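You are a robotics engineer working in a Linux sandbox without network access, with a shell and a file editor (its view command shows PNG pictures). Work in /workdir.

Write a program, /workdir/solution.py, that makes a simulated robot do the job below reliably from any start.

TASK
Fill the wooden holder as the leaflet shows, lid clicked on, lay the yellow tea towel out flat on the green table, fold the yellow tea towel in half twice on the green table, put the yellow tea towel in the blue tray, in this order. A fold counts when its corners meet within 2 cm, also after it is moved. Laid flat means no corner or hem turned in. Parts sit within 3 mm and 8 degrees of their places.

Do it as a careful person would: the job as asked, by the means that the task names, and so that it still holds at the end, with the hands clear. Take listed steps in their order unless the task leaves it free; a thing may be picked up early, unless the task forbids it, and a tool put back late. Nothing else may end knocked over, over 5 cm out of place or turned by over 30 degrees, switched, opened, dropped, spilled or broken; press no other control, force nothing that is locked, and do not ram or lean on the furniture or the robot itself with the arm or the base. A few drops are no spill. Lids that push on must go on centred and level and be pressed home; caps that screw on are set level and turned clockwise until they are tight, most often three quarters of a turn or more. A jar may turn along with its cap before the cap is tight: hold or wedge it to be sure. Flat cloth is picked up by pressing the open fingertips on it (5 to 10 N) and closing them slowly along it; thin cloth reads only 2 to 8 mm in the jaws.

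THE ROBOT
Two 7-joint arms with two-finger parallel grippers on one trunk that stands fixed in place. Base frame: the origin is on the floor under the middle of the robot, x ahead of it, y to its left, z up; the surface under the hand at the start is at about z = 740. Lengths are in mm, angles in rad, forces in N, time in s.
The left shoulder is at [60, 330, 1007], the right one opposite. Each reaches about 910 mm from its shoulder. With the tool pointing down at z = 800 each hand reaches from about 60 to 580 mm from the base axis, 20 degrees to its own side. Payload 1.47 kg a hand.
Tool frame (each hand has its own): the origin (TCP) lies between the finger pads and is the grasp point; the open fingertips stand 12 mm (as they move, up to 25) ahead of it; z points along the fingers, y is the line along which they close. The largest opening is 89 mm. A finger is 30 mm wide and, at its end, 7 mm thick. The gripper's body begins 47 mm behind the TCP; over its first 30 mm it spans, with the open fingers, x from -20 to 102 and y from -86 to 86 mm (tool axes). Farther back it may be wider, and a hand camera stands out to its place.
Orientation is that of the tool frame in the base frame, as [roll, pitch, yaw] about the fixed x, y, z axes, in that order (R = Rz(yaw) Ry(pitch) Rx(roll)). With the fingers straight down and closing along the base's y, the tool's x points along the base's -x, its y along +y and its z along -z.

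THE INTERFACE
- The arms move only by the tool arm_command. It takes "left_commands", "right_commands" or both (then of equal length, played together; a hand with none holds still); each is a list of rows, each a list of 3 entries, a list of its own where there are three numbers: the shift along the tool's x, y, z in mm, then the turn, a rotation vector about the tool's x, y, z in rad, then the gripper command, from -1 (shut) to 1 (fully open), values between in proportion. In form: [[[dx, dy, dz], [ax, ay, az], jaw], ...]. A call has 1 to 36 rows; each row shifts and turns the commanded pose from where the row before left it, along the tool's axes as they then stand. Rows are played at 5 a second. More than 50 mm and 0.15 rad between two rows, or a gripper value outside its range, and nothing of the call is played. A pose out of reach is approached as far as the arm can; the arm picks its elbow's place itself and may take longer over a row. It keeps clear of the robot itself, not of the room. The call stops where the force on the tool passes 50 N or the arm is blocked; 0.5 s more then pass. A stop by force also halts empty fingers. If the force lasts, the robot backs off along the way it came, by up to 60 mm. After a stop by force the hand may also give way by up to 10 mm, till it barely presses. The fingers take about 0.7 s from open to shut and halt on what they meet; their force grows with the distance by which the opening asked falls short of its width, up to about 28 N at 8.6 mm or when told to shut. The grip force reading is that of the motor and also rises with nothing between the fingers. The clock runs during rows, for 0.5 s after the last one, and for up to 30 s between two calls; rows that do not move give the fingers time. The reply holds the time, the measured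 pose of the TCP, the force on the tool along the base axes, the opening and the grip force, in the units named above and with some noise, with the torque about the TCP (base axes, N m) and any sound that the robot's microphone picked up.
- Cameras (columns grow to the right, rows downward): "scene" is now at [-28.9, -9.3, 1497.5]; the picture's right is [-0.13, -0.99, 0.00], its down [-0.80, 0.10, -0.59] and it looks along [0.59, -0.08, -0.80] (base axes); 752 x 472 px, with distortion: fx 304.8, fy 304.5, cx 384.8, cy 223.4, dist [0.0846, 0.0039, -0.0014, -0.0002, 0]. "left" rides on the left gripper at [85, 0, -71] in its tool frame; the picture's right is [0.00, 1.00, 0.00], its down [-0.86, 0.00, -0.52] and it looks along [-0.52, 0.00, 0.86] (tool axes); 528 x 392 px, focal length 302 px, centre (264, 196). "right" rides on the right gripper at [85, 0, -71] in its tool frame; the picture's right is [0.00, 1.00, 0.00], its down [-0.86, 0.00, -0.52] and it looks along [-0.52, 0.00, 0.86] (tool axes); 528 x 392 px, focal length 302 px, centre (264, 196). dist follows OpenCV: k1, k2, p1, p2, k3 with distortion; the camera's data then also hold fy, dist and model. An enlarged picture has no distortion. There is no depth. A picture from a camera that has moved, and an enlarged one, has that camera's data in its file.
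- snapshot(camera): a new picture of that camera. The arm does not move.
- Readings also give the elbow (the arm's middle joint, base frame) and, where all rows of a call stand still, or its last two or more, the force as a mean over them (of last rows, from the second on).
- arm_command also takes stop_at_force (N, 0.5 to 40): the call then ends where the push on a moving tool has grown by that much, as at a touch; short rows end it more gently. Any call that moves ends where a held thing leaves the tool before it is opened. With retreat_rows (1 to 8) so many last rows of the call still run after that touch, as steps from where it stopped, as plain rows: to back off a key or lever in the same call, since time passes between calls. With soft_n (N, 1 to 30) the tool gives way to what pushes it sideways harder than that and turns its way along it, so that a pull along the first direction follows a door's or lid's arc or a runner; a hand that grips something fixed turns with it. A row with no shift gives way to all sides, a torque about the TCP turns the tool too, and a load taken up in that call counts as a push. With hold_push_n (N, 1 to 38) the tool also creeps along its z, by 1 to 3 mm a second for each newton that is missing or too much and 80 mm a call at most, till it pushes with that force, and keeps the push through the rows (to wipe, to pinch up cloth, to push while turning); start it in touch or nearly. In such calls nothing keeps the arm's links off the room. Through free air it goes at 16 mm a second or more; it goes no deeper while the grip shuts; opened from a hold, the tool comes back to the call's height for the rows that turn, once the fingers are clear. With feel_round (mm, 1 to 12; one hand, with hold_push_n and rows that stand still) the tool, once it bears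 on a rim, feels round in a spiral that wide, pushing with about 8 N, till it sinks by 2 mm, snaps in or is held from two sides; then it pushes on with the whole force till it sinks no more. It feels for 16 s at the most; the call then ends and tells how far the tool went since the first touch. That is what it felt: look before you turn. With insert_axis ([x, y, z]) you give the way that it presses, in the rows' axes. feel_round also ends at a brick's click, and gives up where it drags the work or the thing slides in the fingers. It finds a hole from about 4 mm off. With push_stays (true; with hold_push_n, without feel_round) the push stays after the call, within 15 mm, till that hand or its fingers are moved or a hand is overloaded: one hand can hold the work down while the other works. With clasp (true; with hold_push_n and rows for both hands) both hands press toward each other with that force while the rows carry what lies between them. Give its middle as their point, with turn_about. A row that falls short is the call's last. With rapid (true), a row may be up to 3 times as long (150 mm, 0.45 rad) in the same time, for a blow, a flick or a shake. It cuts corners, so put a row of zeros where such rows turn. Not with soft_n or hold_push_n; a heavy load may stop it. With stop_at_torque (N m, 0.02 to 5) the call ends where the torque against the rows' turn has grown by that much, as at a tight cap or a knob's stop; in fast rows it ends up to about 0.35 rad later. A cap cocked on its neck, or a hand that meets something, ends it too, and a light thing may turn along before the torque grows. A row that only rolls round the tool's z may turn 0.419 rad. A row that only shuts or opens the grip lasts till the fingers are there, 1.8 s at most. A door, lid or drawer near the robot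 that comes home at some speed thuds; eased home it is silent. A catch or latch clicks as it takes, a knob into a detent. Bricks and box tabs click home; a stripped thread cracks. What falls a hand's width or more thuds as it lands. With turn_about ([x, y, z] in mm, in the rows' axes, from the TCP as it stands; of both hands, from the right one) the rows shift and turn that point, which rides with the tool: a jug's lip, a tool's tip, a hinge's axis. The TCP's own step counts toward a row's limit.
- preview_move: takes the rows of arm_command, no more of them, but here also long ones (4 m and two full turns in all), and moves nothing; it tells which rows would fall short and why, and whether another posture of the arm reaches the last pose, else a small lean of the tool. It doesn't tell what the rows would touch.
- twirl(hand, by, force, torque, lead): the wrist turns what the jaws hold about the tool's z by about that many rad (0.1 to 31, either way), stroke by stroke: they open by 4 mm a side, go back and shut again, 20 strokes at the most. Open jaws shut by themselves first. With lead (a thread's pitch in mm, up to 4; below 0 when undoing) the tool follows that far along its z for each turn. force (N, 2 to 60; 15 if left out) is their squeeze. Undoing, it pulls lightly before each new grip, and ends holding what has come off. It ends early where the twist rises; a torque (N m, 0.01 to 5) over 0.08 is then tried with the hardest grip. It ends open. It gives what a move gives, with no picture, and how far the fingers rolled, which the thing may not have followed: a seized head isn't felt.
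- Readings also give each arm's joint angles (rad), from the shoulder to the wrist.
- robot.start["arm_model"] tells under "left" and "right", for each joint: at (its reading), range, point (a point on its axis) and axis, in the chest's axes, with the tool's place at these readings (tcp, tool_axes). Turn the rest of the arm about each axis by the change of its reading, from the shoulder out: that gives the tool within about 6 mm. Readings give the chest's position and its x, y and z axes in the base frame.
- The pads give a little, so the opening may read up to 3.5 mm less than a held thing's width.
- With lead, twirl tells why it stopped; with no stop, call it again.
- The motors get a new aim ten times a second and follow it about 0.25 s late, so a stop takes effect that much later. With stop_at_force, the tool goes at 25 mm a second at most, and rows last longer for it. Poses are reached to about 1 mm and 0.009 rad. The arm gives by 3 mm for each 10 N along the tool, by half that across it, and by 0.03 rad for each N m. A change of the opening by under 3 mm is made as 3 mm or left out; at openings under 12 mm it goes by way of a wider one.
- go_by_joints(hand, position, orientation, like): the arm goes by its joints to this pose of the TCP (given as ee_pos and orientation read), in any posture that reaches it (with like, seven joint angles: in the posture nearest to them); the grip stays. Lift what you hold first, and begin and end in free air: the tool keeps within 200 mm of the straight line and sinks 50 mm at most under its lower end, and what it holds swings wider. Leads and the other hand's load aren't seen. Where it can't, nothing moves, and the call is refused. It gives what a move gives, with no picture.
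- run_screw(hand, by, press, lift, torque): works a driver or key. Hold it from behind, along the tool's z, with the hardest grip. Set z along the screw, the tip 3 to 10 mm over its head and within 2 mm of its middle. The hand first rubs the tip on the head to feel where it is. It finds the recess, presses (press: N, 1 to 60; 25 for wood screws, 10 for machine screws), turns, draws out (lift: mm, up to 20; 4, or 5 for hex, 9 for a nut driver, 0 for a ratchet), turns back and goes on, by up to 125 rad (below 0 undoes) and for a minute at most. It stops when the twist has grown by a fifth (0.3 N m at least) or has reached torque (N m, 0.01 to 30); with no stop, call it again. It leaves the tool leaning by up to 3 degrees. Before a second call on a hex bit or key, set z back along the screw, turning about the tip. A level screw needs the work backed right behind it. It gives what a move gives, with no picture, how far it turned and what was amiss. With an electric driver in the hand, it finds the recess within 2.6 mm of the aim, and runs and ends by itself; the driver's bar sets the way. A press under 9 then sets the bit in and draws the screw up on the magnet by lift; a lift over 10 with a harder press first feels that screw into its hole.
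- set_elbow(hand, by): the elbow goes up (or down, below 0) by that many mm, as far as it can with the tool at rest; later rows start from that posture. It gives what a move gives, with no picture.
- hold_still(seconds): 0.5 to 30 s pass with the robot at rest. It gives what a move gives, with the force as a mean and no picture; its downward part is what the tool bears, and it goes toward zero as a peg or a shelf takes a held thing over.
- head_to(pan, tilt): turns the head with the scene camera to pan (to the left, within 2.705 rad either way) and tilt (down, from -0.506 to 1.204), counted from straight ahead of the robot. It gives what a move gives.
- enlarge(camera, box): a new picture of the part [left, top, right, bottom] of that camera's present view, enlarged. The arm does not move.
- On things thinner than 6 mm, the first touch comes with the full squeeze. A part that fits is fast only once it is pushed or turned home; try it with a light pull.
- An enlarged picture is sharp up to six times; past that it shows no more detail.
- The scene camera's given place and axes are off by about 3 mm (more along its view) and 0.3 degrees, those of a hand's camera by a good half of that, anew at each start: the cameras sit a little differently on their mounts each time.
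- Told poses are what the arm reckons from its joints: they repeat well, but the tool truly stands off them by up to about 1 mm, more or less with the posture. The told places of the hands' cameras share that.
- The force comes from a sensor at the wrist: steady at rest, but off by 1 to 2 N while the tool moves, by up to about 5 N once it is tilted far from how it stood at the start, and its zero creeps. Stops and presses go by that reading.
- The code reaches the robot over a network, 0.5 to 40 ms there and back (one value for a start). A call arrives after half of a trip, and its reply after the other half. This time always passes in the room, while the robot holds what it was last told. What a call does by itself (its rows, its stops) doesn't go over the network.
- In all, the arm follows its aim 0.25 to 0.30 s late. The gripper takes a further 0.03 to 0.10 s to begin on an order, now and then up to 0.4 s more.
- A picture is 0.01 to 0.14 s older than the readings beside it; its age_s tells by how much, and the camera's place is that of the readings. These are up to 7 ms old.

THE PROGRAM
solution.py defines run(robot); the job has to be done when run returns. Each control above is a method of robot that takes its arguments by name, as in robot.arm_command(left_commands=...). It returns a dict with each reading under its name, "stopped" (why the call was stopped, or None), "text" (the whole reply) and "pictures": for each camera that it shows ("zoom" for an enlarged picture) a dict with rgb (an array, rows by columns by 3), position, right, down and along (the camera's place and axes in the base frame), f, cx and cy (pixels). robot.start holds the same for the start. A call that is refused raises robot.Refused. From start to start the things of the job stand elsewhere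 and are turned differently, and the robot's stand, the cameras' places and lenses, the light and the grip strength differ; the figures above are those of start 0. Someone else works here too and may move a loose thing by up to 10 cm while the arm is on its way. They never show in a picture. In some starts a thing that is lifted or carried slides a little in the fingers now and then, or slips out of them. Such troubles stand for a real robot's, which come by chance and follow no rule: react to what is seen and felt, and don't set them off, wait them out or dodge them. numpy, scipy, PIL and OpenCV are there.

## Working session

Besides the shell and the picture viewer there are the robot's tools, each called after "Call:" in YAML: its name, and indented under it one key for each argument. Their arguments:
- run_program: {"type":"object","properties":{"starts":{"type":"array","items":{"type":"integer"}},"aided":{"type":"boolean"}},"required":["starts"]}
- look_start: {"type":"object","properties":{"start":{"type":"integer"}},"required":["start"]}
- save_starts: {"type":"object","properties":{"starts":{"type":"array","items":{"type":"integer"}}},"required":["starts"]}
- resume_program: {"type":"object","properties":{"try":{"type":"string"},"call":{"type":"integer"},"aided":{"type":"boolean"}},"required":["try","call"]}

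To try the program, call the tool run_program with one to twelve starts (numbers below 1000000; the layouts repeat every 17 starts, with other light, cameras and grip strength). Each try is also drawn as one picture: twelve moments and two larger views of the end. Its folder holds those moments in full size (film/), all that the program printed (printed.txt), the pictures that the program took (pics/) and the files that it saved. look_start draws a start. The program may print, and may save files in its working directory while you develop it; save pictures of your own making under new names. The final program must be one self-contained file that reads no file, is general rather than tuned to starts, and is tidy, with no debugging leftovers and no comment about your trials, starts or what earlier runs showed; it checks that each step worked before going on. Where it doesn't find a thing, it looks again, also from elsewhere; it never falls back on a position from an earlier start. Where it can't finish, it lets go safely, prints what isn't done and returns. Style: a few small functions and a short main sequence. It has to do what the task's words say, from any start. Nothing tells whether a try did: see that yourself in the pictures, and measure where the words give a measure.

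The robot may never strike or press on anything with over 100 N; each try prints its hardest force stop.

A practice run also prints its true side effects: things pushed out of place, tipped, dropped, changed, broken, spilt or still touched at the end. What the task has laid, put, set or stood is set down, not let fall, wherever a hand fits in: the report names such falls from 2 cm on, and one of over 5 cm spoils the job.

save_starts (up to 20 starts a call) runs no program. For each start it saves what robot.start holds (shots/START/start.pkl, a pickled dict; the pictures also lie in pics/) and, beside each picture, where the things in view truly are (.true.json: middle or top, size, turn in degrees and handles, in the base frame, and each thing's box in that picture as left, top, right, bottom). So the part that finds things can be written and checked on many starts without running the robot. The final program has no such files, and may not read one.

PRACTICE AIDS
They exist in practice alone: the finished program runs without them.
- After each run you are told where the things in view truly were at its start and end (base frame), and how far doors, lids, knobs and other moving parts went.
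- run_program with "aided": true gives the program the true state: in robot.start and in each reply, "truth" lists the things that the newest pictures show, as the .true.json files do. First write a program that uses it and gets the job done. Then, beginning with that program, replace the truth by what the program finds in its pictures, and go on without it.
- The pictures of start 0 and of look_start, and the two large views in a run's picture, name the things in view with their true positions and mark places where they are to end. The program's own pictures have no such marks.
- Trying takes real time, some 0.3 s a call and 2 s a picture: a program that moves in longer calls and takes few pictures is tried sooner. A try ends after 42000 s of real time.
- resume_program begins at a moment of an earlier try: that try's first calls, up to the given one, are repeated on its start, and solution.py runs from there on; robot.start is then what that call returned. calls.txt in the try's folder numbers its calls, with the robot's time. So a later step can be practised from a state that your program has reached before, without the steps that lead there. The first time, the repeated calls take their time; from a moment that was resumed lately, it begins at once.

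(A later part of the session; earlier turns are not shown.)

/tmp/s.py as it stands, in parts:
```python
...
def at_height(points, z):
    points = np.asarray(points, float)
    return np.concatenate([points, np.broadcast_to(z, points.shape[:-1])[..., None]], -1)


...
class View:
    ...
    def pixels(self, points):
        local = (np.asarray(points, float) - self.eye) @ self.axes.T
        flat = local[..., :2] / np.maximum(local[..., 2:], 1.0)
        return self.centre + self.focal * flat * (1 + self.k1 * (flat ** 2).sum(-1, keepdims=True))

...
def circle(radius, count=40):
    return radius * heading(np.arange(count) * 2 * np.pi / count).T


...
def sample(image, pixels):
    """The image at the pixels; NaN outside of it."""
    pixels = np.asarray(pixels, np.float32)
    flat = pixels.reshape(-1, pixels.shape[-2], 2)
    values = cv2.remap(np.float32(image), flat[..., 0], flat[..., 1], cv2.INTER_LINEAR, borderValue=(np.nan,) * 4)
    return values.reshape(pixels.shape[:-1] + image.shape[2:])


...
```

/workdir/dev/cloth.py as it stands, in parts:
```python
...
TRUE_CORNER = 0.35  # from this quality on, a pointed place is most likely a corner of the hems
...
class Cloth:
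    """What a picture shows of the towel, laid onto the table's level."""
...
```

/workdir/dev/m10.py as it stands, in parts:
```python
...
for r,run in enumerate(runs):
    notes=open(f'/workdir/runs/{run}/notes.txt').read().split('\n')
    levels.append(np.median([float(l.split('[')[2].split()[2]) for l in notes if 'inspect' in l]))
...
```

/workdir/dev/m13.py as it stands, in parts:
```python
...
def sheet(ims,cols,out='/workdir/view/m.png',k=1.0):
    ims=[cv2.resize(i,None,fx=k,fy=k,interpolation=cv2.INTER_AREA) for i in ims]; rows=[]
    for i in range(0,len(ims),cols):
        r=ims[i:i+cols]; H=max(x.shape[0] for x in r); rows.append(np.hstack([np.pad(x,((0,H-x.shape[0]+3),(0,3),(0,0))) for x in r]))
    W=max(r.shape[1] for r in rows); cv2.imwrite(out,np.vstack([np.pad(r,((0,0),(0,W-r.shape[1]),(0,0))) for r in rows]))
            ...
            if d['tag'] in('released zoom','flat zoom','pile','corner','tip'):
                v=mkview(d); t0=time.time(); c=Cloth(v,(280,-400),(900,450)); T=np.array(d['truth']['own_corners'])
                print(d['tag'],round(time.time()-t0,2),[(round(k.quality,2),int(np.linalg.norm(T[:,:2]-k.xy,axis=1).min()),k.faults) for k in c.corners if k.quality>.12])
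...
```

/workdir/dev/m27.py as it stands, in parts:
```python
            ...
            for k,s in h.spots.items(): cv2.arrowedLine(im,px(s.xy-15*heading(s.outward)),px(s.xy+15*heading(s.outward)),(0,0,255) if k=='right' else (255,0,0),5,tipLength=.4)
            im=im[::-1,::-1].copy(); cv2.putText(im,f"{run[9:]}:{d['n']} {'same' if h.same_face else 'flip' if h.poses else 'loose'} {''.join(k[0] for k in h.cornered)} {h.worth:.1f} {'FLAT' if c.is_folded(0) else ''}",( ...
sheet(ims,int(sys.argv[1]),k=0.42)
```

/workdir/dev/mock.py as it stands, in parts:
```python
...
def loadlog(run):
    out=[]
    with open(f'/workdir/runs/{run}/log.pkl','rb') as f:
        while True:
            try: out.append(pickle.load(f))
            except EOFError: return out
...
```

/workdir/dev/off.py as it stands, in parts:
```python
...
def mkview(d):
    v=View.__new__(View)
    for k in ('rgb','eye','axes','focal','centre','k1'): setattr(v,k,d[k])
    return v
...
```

Call:
run_program:
  starts: [68,69,71,72,74,77,78,80,81,82,83,84]
  aided: true

```text
start 68: the program ran to its end; ended at 1139 s after 587 calls; force stops 0; side effects: none; picture: runs/034_start68/film.png
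truly, at the start (base frame, mm): wooden holder middle [677.0, 350.0, 769.0], turned 92.0 degrees; large pastry ring middle [560.0, 301.0, 748.0], turned 103.0 degrees; medium pastry ring middle [438.0, 254.0, 748.0], turned -90.0 degrees; small pastry ring middle [553.0, 500.0, 748.0], turned -46.0 degrees; tiny pastry ring middle [488.0, 334.0, 748.0], turned 146.0 degrees; round cake stamp middle [470.0, 419.0, 765.0], turned -35.0 degrees; square cake stamp middle [625.0, 127.0, 765.0], turned 79.0 degrees; triangular cake stamp middle [478.0, 477.0, 765.0], turned 80.0 degrees; oblong cake stamp middle [435.0, 347.0, 765.0], turned 64.0 degrees; dye pot middle [578.0, 381.0, 755.0], turned -71.0 degrees; dye pot lid middle [553.0, 166.0, 746.0], turned 74.0 degrees; yellow tea towel middle [661.0, -109.0, 762.0], its own corners [[556.0, -128.0, 741.0], [653.0, -205.0, 741.0], [801.0, -85.0, 741.0], [674.0, 2.0, 766.0]], 20% lying open; tray top [600.0, -458.0, 744.0], turned -81.0 degrees
truly, at the end (base frame, mm): wooden holder middle [677.0, 350.0, 769.0], turned 92.0 degrees; large pastry ring middle [679.0, 273.0, 766.0], turned 101.0 degrees; medium pastry ring middle [679.0, 272.0, 776.0], turned -84.0 degrees; small pastry ring middle [679.0, 272.0, 786.0], turned -70.0 degrees; tiny pastry ring middle [679.0, 272.0, 796.0], turned 141.0 degrees; round cake stamp middle [702.0, 333.0, 775.0], turned -46.0 degrees; square cake stamp middle [652.0, 332.0, 775.0], turned 92.0 degrees; triangular cake stamp middle [698.0, 385.0, 775.0], turned 91.0 degrees; oblong cake stamp middle [652.0, 384.0, 775.0], turned 91.0 degrees; dye pot middle [674.0, 437.0, 765.0], turned -77.0 degrees; dye pot lid middle [674.0, 437.0, 781.0], turned 93.0 degrees; yellow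 tea towel middle [636.0, -32.0, 742.0], its own corners [[816.0, 100.0, 743.0], [818.0, -190.0, 741.0], [395.0, -160.0, 741.0], [438.0, 150.0, 749.0]], 92% lying open; green table top [715.0, -50.0, 740.0], turned -90.0 degrees; tray top [600.0, -458.0, 744.0], turned -81.0 degrees; blue tray middle [600.0, -458.0, 752.0], turned -81.0 degrees
the towel does not lie flat

start 69: the program ran to its end; ended at 1150 s after 556 calls; force stops 0; side effects: none; picture: runs/034_start69/film.png
truly, at the start (base frame, mm): wooden holder middle [656.0, 262.0, 769.0], turned -85.0 degrees; large pastry ring middle [509.0, 341.0, 748.0], turned -175.0 degrees; medium pastry ring middle [394.0, 537.0, 748.0], turned 17.0 degrees; small pastry ring middle [486.0, 130.0, 748.0], turned 95.0 degrees; tiny pastry ring middle [547.0, 470.0, 748.0], turned 55.0 degrees; round cake stamp middle [461.0, 425.0, 765.0], turned 66.0 degrees; square cake stamp middle [559.0, 185.0, 765.0], turned 27.0 degrees; triangular cake stamp middle [427.0, 334.0, 765.0], turned -67.0 degrees; oblong cake stamp middle [418.0, 231.0, 765.0], turned 119.0 degrees; dye pot middle [356.0, 446.0, 755.0], turned 173.0 degrees; dye pot lid middle [505.0, 551.0, 746.0], turned 38.0 degrees; yellow tea towel middle [574.0, -36.0, 758.0], its own corners [[475.0, -41.0, 741.0], [525.0, -146.0, 755.0], [757.0, 0.0, 741.0], [674.0, 132.0, 743.0]], 32% lying open; green table top [665.0, 0.0, 740.0], turned -90.0 degrees; tray top [617.0, -296.0, 744.0], turned -106.0 degrees
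truly, at the end (base frame, mm): wooden holder middle [656.0, 263.0, 769.0], turned -85.0 degrees; large pastry ring middle [648.0, 340.0, 766.0], turned -175.0 degrees; medium pastry ring middle [648.0, 340.0, 776.0], turned -14.0 degrees; small pastry ring middle [649.0, 340.0, 786.0], turned 121.0 degrees; tiny pastry ring middle [649.0, 341.0, 796.0], turned -31.0 degrees; round cake stamp middle [629.0, 279.0, 775.0], turned 59.0 degrees; square cake stamp middle [679.0, 283.0, 775.0], turned 5.0 degrees; triangular cake stamp middle [637.0, 227.0, 775.0], turned -85.0 degrees; oblong cake stamp middle [684.0, 232.0, 775.0], turned 95.0 degrees; dye pot middle [664.0, 176.0, 765.0], turned 153.0 degrees; dye pot lid middle [664.0, 176.0, 781.0], turned 14.0 degrees; yellow tea towel middle [488.0, -147.0, 747.0], its own corners [[413.0, 107.0, 748.0], [704.0, 1.0, 741.0], [484.0, -262.0, 745.0], [297.0, -265.0, 741.0]], 83% lying open; green table top [665.0, 0.0, 740.0], turned -90.0 degrees; tray top [617.0, -296.0, 744.0], turned -106.0 degrees
the towel does not lie flat

start 71: the program ran to its end; ended at 85 s after 66 calls; force stops 0; side effects: none; picture: runs/034_start71/film.png
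truly, at the start (base frame, mm): wooden holder middle [616.0, 383.0, 769.0], turned -87.0 degrees; large pastry ring middle [535.0, 178.0, 748.0], turned 67.0 degrees; medium pastry ring middle [455.0, 448.0, 748.0], turned 98.0 degrees; small pastry ring middle [446.0, 348.0, 748.0], turned -110.0 degrees; tiny pastry ring middle [418.0, 45.0, 748.0], turned -39.0 degrees; round cake stamp middle [366.0, 176.0, 765.0], turned 137.0 degrees; square cake stamp middle [359.0, 238.0, 765.0], turned -94.0 degrees; triangular cake stamp middle [361.0, 501.0, 765.0], turned 8.0 degrees; oblong cake stamp middle [356.0, 353.0, 765.0], turned 80.0 degrees; dye pot middle [342.0, 431.0, 755.0], turned -58.0 degrees; dye pot lid middle [287.0, 270.0, 746.0], turned -104.0 degrees; yellow tea towel middle [490.0, -31.0, 759.0], its own corners [[401.0, -83.0, 741.0], [493.0, -152.0, 749.0], [631.0, 34.0, 741.0], [475.0, 99.0, 741.0]], 27% lying open; green table top [615.0, -50.0, 740.0], turned -90.0 degrees; tray top [488.0, -502.0, 744.0], turned -84.0 degrees
truly, at the end (base frame, mm): wooden holder middle [616.0, 383.0, 769.0], turned -88.0 degrees; large pastry ring middle [612.0, 461.0, 766.0], turned 98.0 degrees; medium pastry ring middle [552.0, 428.0, 760.0], turned 72.0 degrees; small pastry ring middle [446.0, 348.0, 748.0], turned -110.0 degrees; tiny pastry ring middle [418.0, 45.0, 748.0], turned -39.0 degrees; round cake stamp middle [366.0, 176.0, 765.0], turned 137.0 degrees; square cake stamp middle [359.0, 238.0, 765.0], turned -94.0 degrees; triangular cake stamp middle [361.0, 501.0, 765.0], turned 8.0 degrees; oblong cake stamp middle [356.0, 353.0, 765.0], turned 80.0 degrees; dye pot middle [342.0, 431.0, 755.0], turned -58.0 degrees; dye pot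 lid middle [287.0, 270.0, 746.0], turned -104.0 degrees; yellow tea towel middle [490.0, -31.0, 759.0], its own corners [[401.0, -83.0, 741.0], [493.0, -152.0, 749.0], [631.0, 34.0, 741.0], [475.0, 99.0, 741.0]], 27% lying open; green table top [615.0, -50.0, 740.0], turned -90.0 degrees; tray top [488.0, -502.0, 744.0], turned -84.0 degrees; blue tray middle [488.0, -502.0, 752.0], turned -84.0 degrees
the medium ring is nowhere to be seen

start 72: the program ran to its end; ended at 1103 s after 527 calls; force stops 0; side effects: none; picture: runs/034_start72/film.png
truly, at the start (base frame, mm): wooden holder middle [765.0, 327.0, 769.0], turned -93.0 degrees; large pastry ring middle [594.0, 322.0, 748.0], turned -74.0 degrees; medium pastry ring middle [524.0, 179.0, 748.0], turned -94.0 degrees; small pastry ring middle [561.0, 510.0, 748.0], turned 23.0 degrees; tiny pastry ring middle [485.0, 248.0, 748.0], turned 26.0 degrees; round cake stamp middle [583.0, 433.0, 765.0], turned 172.0 degrees; square cake stamp middle [667.0, 309.0, 765.0], turned -38.0 degrees; triangular cake stamp middle [490.0, 520.0, 765.0], turned 100.0 degrees; oblong cake stamp middle [728.0, 510.0, 765.0], turned -168.0 degrees; dye pot middle [591.0, 163.0, 755.0], turned 86.0 degrees; dye pot lid middle [473.0, 441.0, 746.0], turned 11.0 degrees; yellow tea towel middle [622.0, -20.0, 759.0], its own corners [[523.0, -49.0, 741.0], [606.0, -118.0, 741.0], [767.0, 27.0, 741.0], [594.0, 87.0, 741.0]], 26% lying open; green table top [765.0, 0.0, 740.0], turned -90.0 degrees; tray top [620.0, -292.0, 744.0], turned -108.0 degrees; blue tray middle [620.0, -292.0, 752.0], turned -108.0 degrees
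truly, at the end (base frame, mm): wooden holder middle [765.0, 327.0, 769.0], turned -92.0 degrees; large pastry ring middle [769.0, 406.0, 766.0], turned -72.0 degrees; medium pastry ring middle [768.0, 406.0, 776.0], turned -70.0 degrees; small pastry ring middle [768.0, 405.0, 786.0], turned 9.0 degrees; tiny pastry ring middle [769.0, 405.0, 796.0], turned 42.0 degrees; round cake stamp middle [740.0, 346.0, 775.0], turned 158.0 degrees; square cake stamp middle [790.0, 344.0, 775.0], turned -3.0 degrees; triangular cake stamp middle [734.0, 299.0, 775.0], turned 28.0 degrees; oblong cake stamp middle [789.0, 293.0, 775.0], turned 88.0 degrees; dye pot middle [760.0, 240.0, 765.0], turned 100.0 degrees; dye pot lid middle [760.0, 240.0, 781.0], turned -7.0 degrees; yellow tea towel middle [685.0, 36.0, 744.0], its own corners [[501.0, 163.0, 741.0], [690.0, 121.0, 741.0], [850.0, -163.0, 741.0], [545.0, -145.0, 758.0]], 76% lying open; green table top [765.0, 0.0, 740.0], turned -90.0 degrees; tray top [620.0, -292.0, 744.0], turned -108.0 degrees
the towel does not lie flat

start 74: the program ran to its end; ended at 1091 s after 535 calls; force stops 0; side effects: none; picture: runs/034_start74/film.png
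truly, at the start (base frame, mm): wooden holder middle [591.0, 251.0, 769.0], turned 79.0 degrees; large pastry ring middle [430.0, 303.0, 748.0], turned -78.0 degrees; medium pastry ring middle [523.0, 474.0, 748.0], turned -172.0 degrees; small pastry ring middle [358.0, 222.0, 748.0], turned -178.0 degrees; tiny pastry ring middle [347.0, 100.0, 748.0], turned 161.0 degrees; round cake stamp middle [417.0, 371.0, 765.0], turned -101.0 degrees; square cake stamp middle [365.0, 152.0, 765.0], turned -107.0 degrees; triangular cake stamp middle [339.0, 298.0, 765.0], turned -110.0 degrees; oblong cake stamp middle [417.0, 153.0, 765.0], turned -70.0 degrees; dye pot middle [321.0, 425.0, 755.0], turned -70.0 degrees; dye pot lid middle [290.0, 217.0, 746.0], turned 85.0 degrees; yellow tea towel middle [443.0, -94.0, 760.0], its own corners [[332.0, -105.0, 741.0], [401.0, -201.0, 741.0], [599.0, -102.0, 741.0], [473.0, 30.0, 741.0]], 29% lying open; green table top [615.0, -50.0, 740.0], turned -90.0 degrees; tray top [600.0, -350.0, 744.0], turned -115.0 degrees; blue tray middle [600.0, -350.0, 752.0], turned -115.0 degrees
truly, at the end (base frame, mm): wooden holder middle [591.0, 251.0, 769.0], turned 79.0 degrees; large pastry ring middle [576.0, 175.0, 766.0], turned -62.0 degrees; medium pastry ring middle [576.0, 174.0, 776.0], turned 152.0 degrees; small pastry ring middle [577.0, 175.0, 786.0], turned -175.0 degrees; tiny pastry ring middle [577.0, 174.0, 796.0], turned -179.0 degrees; round cake stamp middle [612.0, 229.0, 775.0], turned -116.0 degrees; square cake stamp middle [562.0, 239.0, 775.0], turned -101.0 degrees; triangular cake stamp middle [625.0, 276.0, 775.0], turned -161.0 degrees; oblong cake stamp middle [573.0, 290.0, 775.0], turned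 -101.0 degrees; dye pot middle [606.0, 337.0, 765.0], turned -100.0 degrees; dye pot lid middle [606.0, 337.0, 781.0], turned 101.0 degrees; yellow tea towel middle [550.0, -53.0, 743.0], its own corners [[322.0, 101.0, 741.0], [335.0, -215.0, 741.0], [772.0, -142.0, 743.0], [769.0, 85.0, 755.0]], 90% lying open; green table top [615.0, -50.0, 740.0], turned -90.0 degrees; tray top [598.0, -360.0, 744.0], turned -112.0 degrees
the towel does not lie flat

start 77: the program ran to its end; ended at 1060 s after 517 calls; force stops 0; side effects: none; picture: runs/034_start77/film.png
truly, at the start (base frame, mm): wooden holder middle [761.0, 285.0, 769.0], turned -91.0 degrees; large pastry ring middle [627.0, 208.0, 748.0], turned -57.0 degrees; medium pastry ring middle [519.0, 405.0, 748.0], turned 91.0 degrees; small pastry ring middle [566.0, 86.0, 748.0], turned 103.0 degrees; tiny pastry ring middle [547.0, 252.0, 748.0], turned 161.0 degrees; round cake stamp middle [507.0, 480.0, 765.0], turned -123.0 degrees; square cake stamp middle [448.0, 357.0, 765.0], turned 57.0 degrees; triangular cake stamp middle [667.0, 336.0, 765.0], turned -136.0 degrees; oblong cake stamp middle [586.0, 394.0, 765.0], turned 99.0 degrees; dye pot middle [662.0, 474.0, 755.0], turned -25.0 degrees; dye pot lid middle [487.0, 266.0, 746.0], turned -109.0 degrees; yellow tea towel middle [717.0, -80.0, 760.0], its own corners [[635.0, -123.0, 741.0], [722.0, -200.0, 752.0], [864.0, -25.0, 741.0], [720.0, 72.0, 741.0]], 28% lying open; green table top [765.0, -50.0, 740.0], turned -90.0 degrees; tray top [605.0, -466.0, 744.0], turned -91.0 degrees
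truly, at the end (base frame, mm): wooden holder middle [761.0, 284.0, 769.0], turned -91.0 degrees; large pastry ring middle [762.0, 362.0, 766.0], turned -42.0 degrees; medium pastry ring middle [762.0, 362.0, 776.0], turned 83.0 degrees; small pastry ring middle [762.0, 362.0, 786.0], turned 130.0 degrees; tiny pastry ring middle [762.0, 362.0, 796.0], turned 172.0 degrees; round cake stamp middle [736.0, 302.0, 775.0], turned -147.0 degrees; square cake stamp middle [786.0, 301.0, 775.0], turned 89.0 degrees; triangular cake stamp middle [737.0, 250.0, 775.0], turned -91.0 degrees; oblong cake stamp middle [785.0, 250.0, 775.0], turned 89.0 degrees; dye pot middle [759.0, 198.0, 765.0], turned -38.0 degrees; dye pot lid middle [759.0, 198.0, 781.0], turned -103.0 degrees; yellow tea towel middle [740.0, -60.0, 746.0], its own corners [[892.0, 93.0, 746.0], [634.0, 104.0, 741.0], [526.0, -65.0, 741.0], [762.0, -96.0, 741.0]], 53% lying open; green table top [765.0, -50.0, 740.0], turned -90.0 degrees; tray top [605.0, -466.0, 744.0], turned -91.0 degrees; blue tray middle [605.0, -466.0, 752.0], turned -91.0 degrees
the towel does not lie flat

start 78: the program ran to its end; ended at 1096 s after 534 calls; force stops 0; side effects: none; picture: runs/034_start78/film.png
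truly, at the start (base frame, mm): wooden holder middle [767.0, 304.0, 769.0], turned -89.0 degrees; large pastry ring middle [685.0, 87.0, 748.0], turned -65.0 degrees; medium pastry ring middle [553.0, 75.0, 748.0], turned 56.0 degrees; small pastry ring middle [632.0, 283.0, 748.0], turned -10.0 degrees; tiny pastry ring middle [460.0, 15.0, 748.0], turned -58.0 degrees; round cake stamp middle [613.0, 360.0, 765.0], turned -69.0 degrees; square cake stamp middle [530.0, 313.0, 765.0], turned 70.0 degrees; triangular cake stamp middle [457.0, 381.0, 765.0], turned 121.0 degrees; oblong cake stamp middle [526.0, 242.0, 765.0], turned -163.0 degrees; dye pot middle [459.0, 300.0, 755.0], turned -99.0 degrees; dye pot lid middle [606.0, 428.0, 746.0], turned 74.0 degrees; yellow tea towel middle [652.0, -125.0, 760.0], its own corners [[578.0, -207.0, 741.0], [672.0, -239.0, 741.0], [771.0, -30.0, 741.0], [622.0, 39.0, 741.0]], 30% lying open; green table top [765.0, -100.0, 740.0], turned -90.0 degrees; tray top [668.0, -534.0, 744.0], turned -95.0 degrees; blue tray middle [668.0, -534.0, 752.0], turned -95.0 degrees
truly, at the end (base frame, mm): wooden holder middle [767.0, 304.0, 769.0], turned -89.0 degrees; large pastry ring middle [765.0, 381.0, 766.0], turned -9.0 degrees; medium pastry ring middle [765.0, 382.0, 776.0], turned 86.0 degrees; small pastry ring middle [765.0, 381.0, 786.0], turned -1.0 degrees; tiny pastry ring middle [765.0, 382.0, 796.0], turned 56.0 degrees; round cake stamp middle [742.0, 322.0, 775.0], turned -71.0 degrees; square cake stamp middle [791.0, 323.0, 775.0], turned 91.0 degrees; triangular cake stamp middle [739.0, 266.0, 775.0], turned 151.0 degrees; oblong cake stamp middle [792.0, 271.0, 775.0], turned -89.0 degrees; dye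 pot middle [768.0, 217.0, 765.0], turned -94.0 degrees; dye pot lid middle [768.0, 217.0, 781.0], turned 65.0 degrees; yellow tea towel middle [706.0, -46.0, 743.0], its own corners [[468.0, -171.0, 747.0], [519.0, 138.0, 752.0], [865.0, 87.0, 743.0], [833.0, -219.0, 743.0]], 85% lying open; green table top [765.0, -100.0, 740.0], turned -90.0 degrees; tray top [668.0, -534.0, 744.0], turned -95.0 degrees
the towel does not lie flat

start 80: the program ran to its end; ended at 68 s after 70 calls; force stops 0; side effects: ms holder is still touched; picture: runs/034_start80/film.png
truly, at the start (base frame, mm): wooden holder middle [622.0, 407.0, 769.0], turned -92.0 degrees; large pastry ring middle [601.0, 165.0, 748.0], turned -37.0 degrees; medium pastry ring middle [486.0, 443.0, 748.0], turned 132.0 degrees; small pastry ring middle [409.0, 252.0, 748.0], turned 3.0 degrees; tiny pastry ring middle [369.0, 382.0, 748.0], turned 63.0 degrees; round cake stamp middle [550.0, 249.0, 765.0], turned -3.0 degrees; square cake stamp middle [477.0, 322.0, 765.0], turned -129.0 degrees; triangular cake stamp middle [412.0, 483.0, 765.0], turned -152.0 degrees; oblong cake stamp middle [480.0, 149.0, 765.0], turned -132.0 degrees; dye pot middle [407.0, 105.0, 755.0], turned -101.0 degrees; dye pot lid middle [496.0, 236.0, 746.0], turned 88.0 degrees; yellow tea towel middle [550.0, -89.0, 760.0], its own corners [[467.0, -149.0, 741.0], [586.0, -192.0, 764.0], [685.0, -18.0, 747.0], [508.0, 10.0, 741.0]], 23% lying open; green table top [665.0, -50.0, 740.0], turned -90.0 degrees; tray top [630.0, -363.0, 744.0], turned -73.0 degrees; blue tray middle [630.0, -363.0, 752.0], turned -73.0 degrees
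truly, at the end (base frame, mm): wooden holder middle [622.0, 407.0, 769.0], turned -92.0 degrees; large pastry ring middle [609.0, 257.0, 748.0], turned -28.0 degrees; medium pastry ring middle [486.0, 443.0, 748.0], turned 132.0 degrees; small pastry ring middle [409.0, 252.0, 748.0], turned 3.0 degrees; tiny pastry ring middle [369.0, 382.0, 748.0], turned 63.0 degrees; round cake stamp middle [550.0, 249.0, 765.0], turned -3.0 degrees; square cake stamp middle [477.0, 322.0, 765.0], turned -129.0 degrees; triangular cake stamp middle [412.0, 483.0, 765.0], turned -152.0 degrees; oblong cake stamp middle [480.0, 149.0, 765.0], turned -132.0 degrees; dye pot middle [407.0, 105.0, 755.0], turned -101.0 degrees; dye pot lid middle [496.0, 236.0, 746.0], turned 88.0 degrees; yellow tea towel middle [550.0, -89.0, 760.0], its own corners [[467.0, -149.0, 741.0], [586.0, -192.0, 764.0], [685.0, -18.0, 747.0], [508.0, 10.0, 741.0]], 23% lying open; green table top [665.0, -50.0, 740.0], turned -90.0 degrees; tray top [630.0, -363.0, 744.0], turned -73.0 degrees; holder leaflet middle [861.0, 254.0, 873.0], turned -87.0 degrees
the large ring is not in the holder

start 81: the program ran to its end; ended at 1089 s after 553 calls; force stops 0; side effects: none; picture: runs/034_start81/film.png
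truly, at the start (base frame, mm): wooden holder middle [575.0, 172.0, 769.0], turned -92.0 degrees; large pastry ring middle [336.0, 275.0, 748.0], turned 72.0 degrees; medium pastry ring middle [525.0, 387.0, 748.0], turned -121.0 degrees; small pastry ring middle [417.0, 167.0, 748.0], turned -6.0 degrees; tiny pastry ring middle [307.0, 21.0, 748.0], turned -160.0 degrees; round cake stamp middle [404.0, 232.0, 765.0], turned 107.0 degrees; square cake stamp middle [472.0, 242.0, 765.0], turned 146.0 degrees; triangular cake stamp middle [478.0, 134.0, 765.0], turned 110.0 degrees; oblong cake stamp middle [453.0, 80.0, 765.0], turned -33.0 degrees; dye pot middle [354.0, 393.0, 755.0], turned -160.0 degrees; dye pot lid middle [445.0, 350.0, 746.0], turned 121.0 degrees; yellow tea towel middle [535.0, -128.0, 759.0], its own corners [[452.0, -205.0, 741.0], [564.0, -243.0, 741.0], [671.0, -49.0, 743.0], [504.0, 4.0, 741.0]], 30% lying open; green table top [615.0, -100.0, 740.0], turned -90.0 degrees; tray top [546.0, -438.0, 744.0], turned -91.0 degrees
truly, at the end (base frame, mm): wooden holder middle [574.0, 172.0, 769.0], turned -91.0 degrees; large pastry ring middle [576.0, 250.0, 766.0], turned 66.0 degrees; medium pastry ring middle [576.0, 251.0, 776.0], turned -136.0 degrees; small pastry ring middle [576.0, 250.0, 786.0], turned 22.0 degrees; tiny pastry ring middle [576.0, 250.0, 796.0], turned -117.0 degrees; round cake stamp middle [550.0, 191.0, 775.0], turned 122.0 degrees; square cake stamp middle [600.0, 189.0, 775.0], turned 179.0 degrees; triangular cake stamp middle [544.0, 136.0, 775.0], turned 149.0 degrees; oblong cake stamp middle [599.0, 137.0, 775.0], turned -91.0 degrees; dye pot middle [572.0, 84.0, 765.0], turned -172.0 degrees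; dye pot lid middle [572.0, 84.0, 781.0], turned 117.0 degrees; yellow tea towel middle [527.0, -141.0, 742.0], its own corners [[301.0, 20.0, 741.0], [311.0, -285.0, 752.0], [752.0, -299.0, 741.0], [738.0, 11.0, 741.0]], 100% lying open; green table top [615.0, -100.0, 740.0], turned -90.0 degrees; tray top [546.0, -438.0, 744.0], turned -91.0 degrees; blue tray middle [546.0, -438.0, 752.0], turned -91.0 degrees
the towel does not lie flat

start 82: the program ran to its end; ended at 1084 s after 529 calls; force stops 0; side effects: none; picture: runs/034_start82/film.png
truly, at the start (base frame, mm): wooden holder middle [684.0, 386.0, 769.0], turned -90.0 degrees; large pastry ring middle [432.0, 34.0, 748.0], turned 30.0 degrees; medium pastry ring middle [626.0, 139.0, 748.0], turned -53.0 degrees; small pastry ring middle [415.0, 147.0, 748.0], turned 141.0 degrees; tiny pastry ring middle [561.0, 416.0, 748.0], turned -170.0 degrees; round cake stamp middle [550.0, 490.0, 765.0], turned 56.0 degrees; square cake stamp middle [518.0, 170.0, 765.0], turned -93.0 degrees; triangular cake stamp middle [391.0, 252.0, 765.0], turned -90.0 degrees; oblong cake stamp middle [559.0, 268.0, 765.0], turned -130.0 degrees; dye pot middle [585.0, 345.0, 755.0], turned 0.0 degrees; dye pot lid middle [483.0, 286.0, 746.0], turned 12.0 degrees; yellow tea towel middle [629.0, -91.0, 760.0], its own corners [[531.0, -128.0, 741.0], [621.0, -206.0, 754.0], [764.0, -40.0, 741.0], [644.0, 44.0, 741.0]], 26% lying open; green table top [715.0, -50.0, 740.0], turned -90.0 degrees; tray top [555.0, -425.0, 744.0], turned -89.0 degrees
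truly, at the end (base frame, mm): wooden holder middle [684.0, 386.0, 769.0], turned -90.0 degrees; large pastry ring middle [685.0, 465.0, 766.0], turned 80.0 degrees; medium pastry ring middle [685.0, 465.0, 776.0], turned -22.0 degrees; small pastry ring middle [685.0, 465.0, 786.0], turned -179.0 degrees; tiny pastry ring middle [684.0, 465.0, 796.0], turned -168.0 degrees; round cake stamp middle [659.0, 405.0, 775.0], turned 37.0 degrees; square cake stamp middle [710.0, 404.0, 775.0], turned -90.0 degrees; triangular cake stamp middle [662.0, 353.0, 775.0], turned -90.0 degrees; oblong cake stamp middle [709.0, 352.0, 775.0], turned -90.0 degrees; dye pot middle [683.0, 299.0, 765.0], turned -2.0 degrees; dye pot lid middle [683.0, 299.0, 781.0], turned 17.0 degrees; yellow tea towel middle [646.0, -41.0, 742.0], its own corners [[406.0, -170.0, 741.0], [444.0, 139.0, 744.0], [825.0, 93.0, 752.0], [790.0, -215.0, 743.0]], 93% lying open; green table top [715.0, -50.0, 740.0], turned -90.0 degrees; tray top [555.0, -425.0, 744.0], turned -89.0 degrees; blue tray middle [555.0, -425.0, 752.0], turned -89.0 degrees
the towel does not lie flat

start 83: the program ran to its end; ended at 1125 s after 556 calls; force stops 0; side effects: none; picture: runs/034_start83/film.png
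truly, at the start (base frame, mm): wooden holder middle [713.0, 298.0, 769.0], turned -91.0 degrees; large pastry ring middle [534.0, 19.0, 748.0], turned 66.0 degrees; medium pastry ring middle [472.0, 445.0, 748.0], turned -121.0 degrees; small pastry ring middle [754.0, 126.0, 748.0], turned -61.0 degrees; tiny pastry ring middle [622.0, 387.0, 748.0], turned 37.0 degrees; round cake stamp middle [639.0, 120.0, 765.0], turned 88.0 degrees; square cake stamp middle [488.0, 200.0, 765.0], turned 26.0 degrees; triangular cake stamp middle [587.0, 239.0, 765.0], turned -53.0 degrees; oblong cake stamp middle [620.0, 330.0, 765.0], turned 1.0 degrees; dye pot middle [554.0, 428.0, 755.0], turned -98.0 degrees; dye pot lid middle [503.0, 299.0, 746.0], turned -118.0 degrees; yellow tea towel middle [612.0, -102.0, 760.0], its own corners [[526.0, -167.0, 741.0], [644.0, -207.0, 770.0], [747.0, -32.0, 741.0], [569.0, 29.0, 741.0]], 29% lying open; green table top [765.0, -100.0, 740.0], turned -90.0 degrees; tray top [626.0, -548.0, 744.0], turned -93.0 degrees
truly, at the end (base frame, mm): wooden holder middle [713.0, 298.0, 769.0], turned -91.0 degrees; large pastry ring middle [714.0, 375.0, 766.0], turned 104.0 degrees; medium pastry ring middle [713.0, 376.0, 776.0], turned -132.0 degrees; small pastry ring middle [714.0, 376.0, 786.0], turned -11.0 degrees; tiny pastry ring middle [714.0, 376.0, 796.0], turned 41.0 degrees; round cake stamp middle [689.0, 316.0, 775.0], turned 107.0 degrees; square cake stamp middle [738.0, 316.0, 775.0], turned -1.0 degrees; triangular cake stamp middle [691.0, 264.0, 775.0], turned -90.0 degrees; oblong cake stamp middle [739.0, 264.0, 775.0], turned -90.0 degrees; dye pot middle [712.0, 211.0, 765.0], turned -108.0 degrees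; dye pot lid middle [712.0, 211.0, 781.0], turned -113.0 degrees; yellow tea towel middle [679.0, -19.0, 742.0], its own corners [[883.0, 135.0, 741.0], [906.0, -168.0, 741.0], [456.0, -175.0, 741.0], [455.0, 141.0, 741.0]], 96% lying open; green table top [765.0, -100.0, 740.0], turned -90.0 degrees; tray top [626.0, -548.0, 744.0], turned -93.0 degrees; blue tray middle [626.0, -548.0, 752.0], turned -93.0 degrees
the towel does not lie flat

start 84: the program ran to its end; ended at 1077 s after 523 calls; force stops 0; side effects: none; picture: runs/034_start84/film.png
truly, at the start (base frame, mm): wooden holder middle [707.0, 356.0, 769.0], turned -97.0 degrees; large pastry ring middle [562.0, 254.0, 748.0], turned -70.0 degrees; medium pastry ring middle [583.0, 447.0, 748.0], turned -109.0 degrees; small pastry ring middle [453.0, 281.0, 748.0], turned 175.0 degrees; tiny pastry ring middle [424.0, 167.0, 748.0], turned 103.0 degrees; round cake stamp middle [609.0, 371.0, 765.0], turned 58.0 degrees; square cake stamp middle [565.0, 133.0, 765.0], turned -41.0 degrees; triangular cake stamp middle [406.0, 380.0, 765.0], turned -37.0 degrees; oblong cake stamp middle [519.0, 44.0, 765.0], turned 32.0 degrees; dye pot middle [484.0, 375.0, 755.0], turned -169.0 degrees; dye pot lid middle [446.0, 447.0, 746.0], turned -149.0 degrees; yellow tea towel middle [658.0, -111.0, 760.0], its own corners [[556.0, -108.0, 741.0], [625.0, -204.0, 741.0], [804.0, -104.0, 741.0], [702.0, -9.0, 741.0]], 25% lying open; green table top [715.0, -50.0, 740.0], turned -90.0 degrees; tray top [692.0, -394.0, 744.0], turned -74.0 degrees; blue tray middle [692.0, -394.0, 752.0], turned -74.0 degrees
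truly, at the end (base frame, mm): wooden holder middle [707.0, 356.0, 769.0], turned -97.0 degrees; large pastry ring middle [716.0, 434.0, 766.0], turned -48.0 degrees; medium pastry ring middle [716.0, 434.0, 776.0], turned -114.0 degrees; small pastry ring middle [716.0, 434.0, 786.0], turned -169.0 degrees; tiny pastry ring middle [716.0, 434.0, 796.0], turned 134.0 degrees; round cake stamp middle [684.0, 377.0, 775.0], turned 49.0 degrees; square cake stamp middle [733.0, 370.0, 775.0], turned -7.0 degrees; triangular cake stamp middle [680.0, 325.0, 775.0], turned -96.0 degrees; oblong cake stamp middle [728.0, 319.0, 775.0], turned 84.0 degrees; dye pot middle [696.0, 270.0, 765.0], turned 179.0 degrees; dye pot lid middle [696.0, 270.0, 781.0], turned -173.0 degrees; yellow tea towel middle [656.0, -39.0, 742.0], its own corners [[816.0, 94.0, 752.0], [778.0, -195.0, 744.0], [415.0, -167.0, 741.0], [460.0, 140.0, 741.0]], 89% lying open; green table top [715.0, -50.0, 740.0], turned -90.0 degrees; tray top [692.0, -394.0, 744.0], turned -74.0 degrees
the towel does not lie flat
```

```bash
cd /workdir/dev; cat > m18.py <<'EOF'
import sys,re,glob,collections
pre=sys.argv[1]
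for run in sorted(glob.glob(f'/workdir/runs/{pre}*')):
    out=[]
    for l in open(run+'/notes.txt'):
        m=re.match(r'\[(\d+) (\d+)s\] +(\S+) ?(.*)',l)
        if not m: continue
        n,t,k,r=m.groups(); w=r.split()
        if k in('OBSERVE','FOLD1','FOLD2','TRAY'): out.append(f'| {n}{"" if k[0]=="O" else " "+k} a{w[1]}')
        elif k=='HOLD': out.append(('Z' if w[1]=='same' else 'B' if w[0]=='hem' else 'L')+w[2].strip('-'))
        elif k=='PINCHED' and w[4]!='ok': out.append('EMPTY')
        elif k=='stretched': out.append('%d/%d'%(float(w[0]),float(w[1])))
        elif k=='STAGE': out.append('STAGE'+w[0])
        elif k=='released': out.append('LAST')
        elif k=='PART1': out.append(f'holder {t}s')
        elif k in('LOST','NOT','stopped','TROUBLE','ASTRAY','SLIPPED'): out.append(k+(w[0] if k=='NOT' else '')+n)
    print(run[-7:],' '.join(out))
EOF
python3 m18.py 034
```

```text
start68 holder 278s | 234 a32 L 339/155 | 260 a60 Bl 177/260 | 280 a56 L 318/265 | 305 a91 Zl 222/445 | 331 a106 Zl 227/310 | 356 a107 Zlr 240/435 LAST | 385 a145 STAGE0 | 409 FOLD1 a73 STAGE1 | 441 FOLD2 a37 | 443 a37 Blr 166/275 | 463 a66 Zl 240/205 | 488 a65 Zl 172/325 | 513 a71 Zl 261/195 | 538 a72 Zl 169/325 | 563 a75 Zl 256/425 | 587 a135 TROUBLE587
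start69 SLIPPED81 SLIPPED191 holder 295s | 253 a46 L NOTDOWN256 | 260 a46 L 261/230 | 283 a71 Br 188/425 | 303 a104 Br 197/455 | 323 a109 Br 226/420 | 343 a106 Zl 260/245 | 367 a86 Zl 139/465 | 392 a117 Zl 264/320 | 416 a115 Zlr 219/410 LAST | 445 a133 Zl 223/305 | 469 a104 Zlr 228/435 LAST | 498 a141 Zl EMPTY | 514 a139 Blr 253/415 | 532 a133 Zl 267/275 | 556 a122 TROUBLE556
start71 SLIPPED35 TROUBLE66
start72 holder 259s | 209 a37 L 329/190 | 233 a65 Br NOTDOWN239 | 245 a64 L LOST258 ASTRAY260 | 268 a27 L | 282 a24 L 341/160 | 307 a58 L 509/185 | 331 a72 L 304/255 | 354 a89 Bl 224/285 | 373 a99 Zl 189/465 | 398 a112 Zl 232/315 | 422 a104 Zl 193/455 | 447 a115 Zl 228/340 | 472 a111 Zlr 257/415 LAST | 501 a144 Zr 272/305 | 526 a112 TROUBLE526
start74 holder 255s | 218 a41 L ASTRAY230 stopped230 ASTRAY232 stopped232 226/180 | 243 a59 Bl NOTDOWN249 | 255 a59 Bl 189/255 | 275 a85 Zl 193/465 | 300 a122 Zl 264/285 | 324 a114 Zlr 242/430 LAST | 353 a138 Zl 258/265 | 377 a110 Zlr 217/410 LAST | 406 a136 Zl 260/260 | 431 a116 Zlr 221/405 LAST | 460 a137 Zl 261/290 | 484 a113 Zl 164/395 | 509 a84 Zr 199/435 | 535 a132 TROUBLE535
start77 holder 249s | 208 a43 L 470/215 | 232 a85 L 210/215 | 257 a50 B EMPTY | 273 a52 L 344/175 | 298 a61 Zl EMPTY | 314 a61 L 345/230 | 339 a76 L 375/235 | 365 a62 B 180/410 | 385 a91 Zl 180/280 | 410 a70 B 219/385 | 430 a127 Blr 253/410 | 450 a136 Blr 257/420 | 471 a135 Blr 256/405 | 491 a137 Zl 194/400 | 516 a83 TROUBLE516
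start78 SLIPPED70 holder 265s | 222 a44 L 449/245 | 247 a93 L 227/395 | 272 a109 Blr 226/430 | 292 a114 Zl 193/375 | 317 a85 Bl NOTDOWN323 ASTRAY324 | 329 a85 L 314/230 | 355 a94 Bl 263/280 | 375 a105 Z 193/420 | 395 a108 Blr 208/425 | 415 a109 B 182/435 | 435 a121 Blr 253/435 | 455 a135 Br 265/420 | 475 a133 Blr 257/430 | 494 a137 Blr 253/405 | 514 a137 Blr 257/430 | 534 a126 TROUBLE534
start80 SLIPPED17 TROUBLE70
start81 holder 242s | 218 a44 L EMPTY | 239 a52 L 433/250 | 262 a82 B 244/225 | 282 a56 L 375/100 | 305 a40 L 394/135 | 328 a52 L 350/275 | 351 a99 Bl 255/285 | 371 a110 B 256/250 | 391 a112 Zl 193/465 | 416 a105 Zl 258/265 | 441 a122 Zl EMPTY | 457 a124 Bl 224/385 | 475 a95 Zl 204/435 | 499 a129 Zl 260/260 | 524 a124 Zlr 241/430 LAST | 553 a145 TROUBLE553
start82 holder 252s | 209 a39 L 473/255 | 232 a92 Br 267/265 | 252 a81 Zr 246/450 | 277 a126 Br 241/405 | 296 a119 Zl 189/360 | 321 a81 Bl NOTDOWN327 | 333 a81 L 368/220 | 358 a103 Bl 261/295 | 378 a103 Zlr 218/465 LAST | 407 a122 Zl 260/300 | 432 a109 Zlr 232/415 LAST | 461 a136 Zl 261/280 | 486 a105 Zl 238/410 | 510 a135 Blr 256/420 | 529 a137 TROUBLE529
start83 holder 247s | 214 a43 L EMPTY | 235 a53 L 368/150 | 261 a63 Br 171/430 | 281 a127 Bl 263/405 | 300 a133 Blr 261/405 | 320 a138 Zl 231/340 | 345 a105 Zlr 259/415 LAST | 374 a142 Zl 232/345 | 399 a111 Zl 267/425 | 423 a134 Blr 256/415 | 443 a136 Blr 259/410 | 463 a137 Blr 264/410 | 482 a138 Blr 260/415 | 502 a137 Zl 195/320 | 527 a96 Zlr 264/420 LAST | 556 a141 TROUBLE556
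start84 holder 260s | 215 a36 L 238/160 | 239 a54 L 277/160 | 264 a66 Bl EMPTY | 280 a64 L 405/210 | 303 a81 Bl 151/460 | 322 a127 Zr 272/300 | 347 a111 Br 191/295 | 367 a102 Zr EMPTY | 383 a103 L 485/210 | 406 a80 L 326/210 | 431 a56 Z 190/430 | 450 a115 Zl 234/300 | 475 a111 Zlr 242/405 LAST | 504 a142 Blr 254/405 | 523 a134 TROUBLE523
```

```bash
cd /workdir/dev; cat > m28.py <<'EOF'
from m13 import *
import re
# usage: m28.py cols scale run[:lo:hi] : observations with the holds that were chosen
ims=[]
for a in sys.argv[3:]:
    run,*rng=a.split(':'); lo,hi=(int(rng[0]),int(rng[1])) if rng else (0,9999)
    holds={int(m[1]):m[2] for m in re.finditer(r'\[(\d+) \d+s\] HOLD (.*)',open(f'/workdir/runs/{run}/notes.txt').read())}
    for d in loadlog(run):
        if 'low' in d and lo<=d['n']<=hi:
            v=mkview(d); c=Cloth(v,d['low'],d['high']); g=c.grid
            im=np.uint8(np.nan_to_num(sample(v.rgb,v.pixels(at_height(g.xy,741)))))[...,::-1].copy()
            def px(p): return tuple(int(x) for x in ((np.array(p[:2])-g.low)/g.cell)[::-1].round())
            for k in c.corners:
                if k.quality>TRUE_CORNER: cv2.circle(im,px(k.xy),10,(255,255,255),2)
            if d.get('truth'):
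                for p in d['truth']['own_corners']: cv2.circle(im,px(p),3,(0,0,0),-1)
            h=holds.get(d['n'],''); w=h.split()
            for m in re.finditer(r'([lr])\d\.\d \[(\S+), (\S+)\]',h): cv2.circle(im,px((float(m[2]),float(m[3]))),8,(0,0,255) if m[1]=='r' else (255,0,0),-1)
            im=im[::-1,::-1].copy(); cv2.putText(im,f"{run[9:]}:{d['n']} "+(('Z' if w[1]=='same' else 'B' if w[0]=='hem' else 'L')+w[2].strip('-') if w else d['tag'][:5]),(3,24),0,.9,(255,255,255),2); ims.append(im)
sheet(ims,int(sys.argv[1]),k=float(sys.argv[2]))
EOF
python3 m28.py 8 0.47 034_start68 034_start69 034_start72
```

```text
(no output)
```

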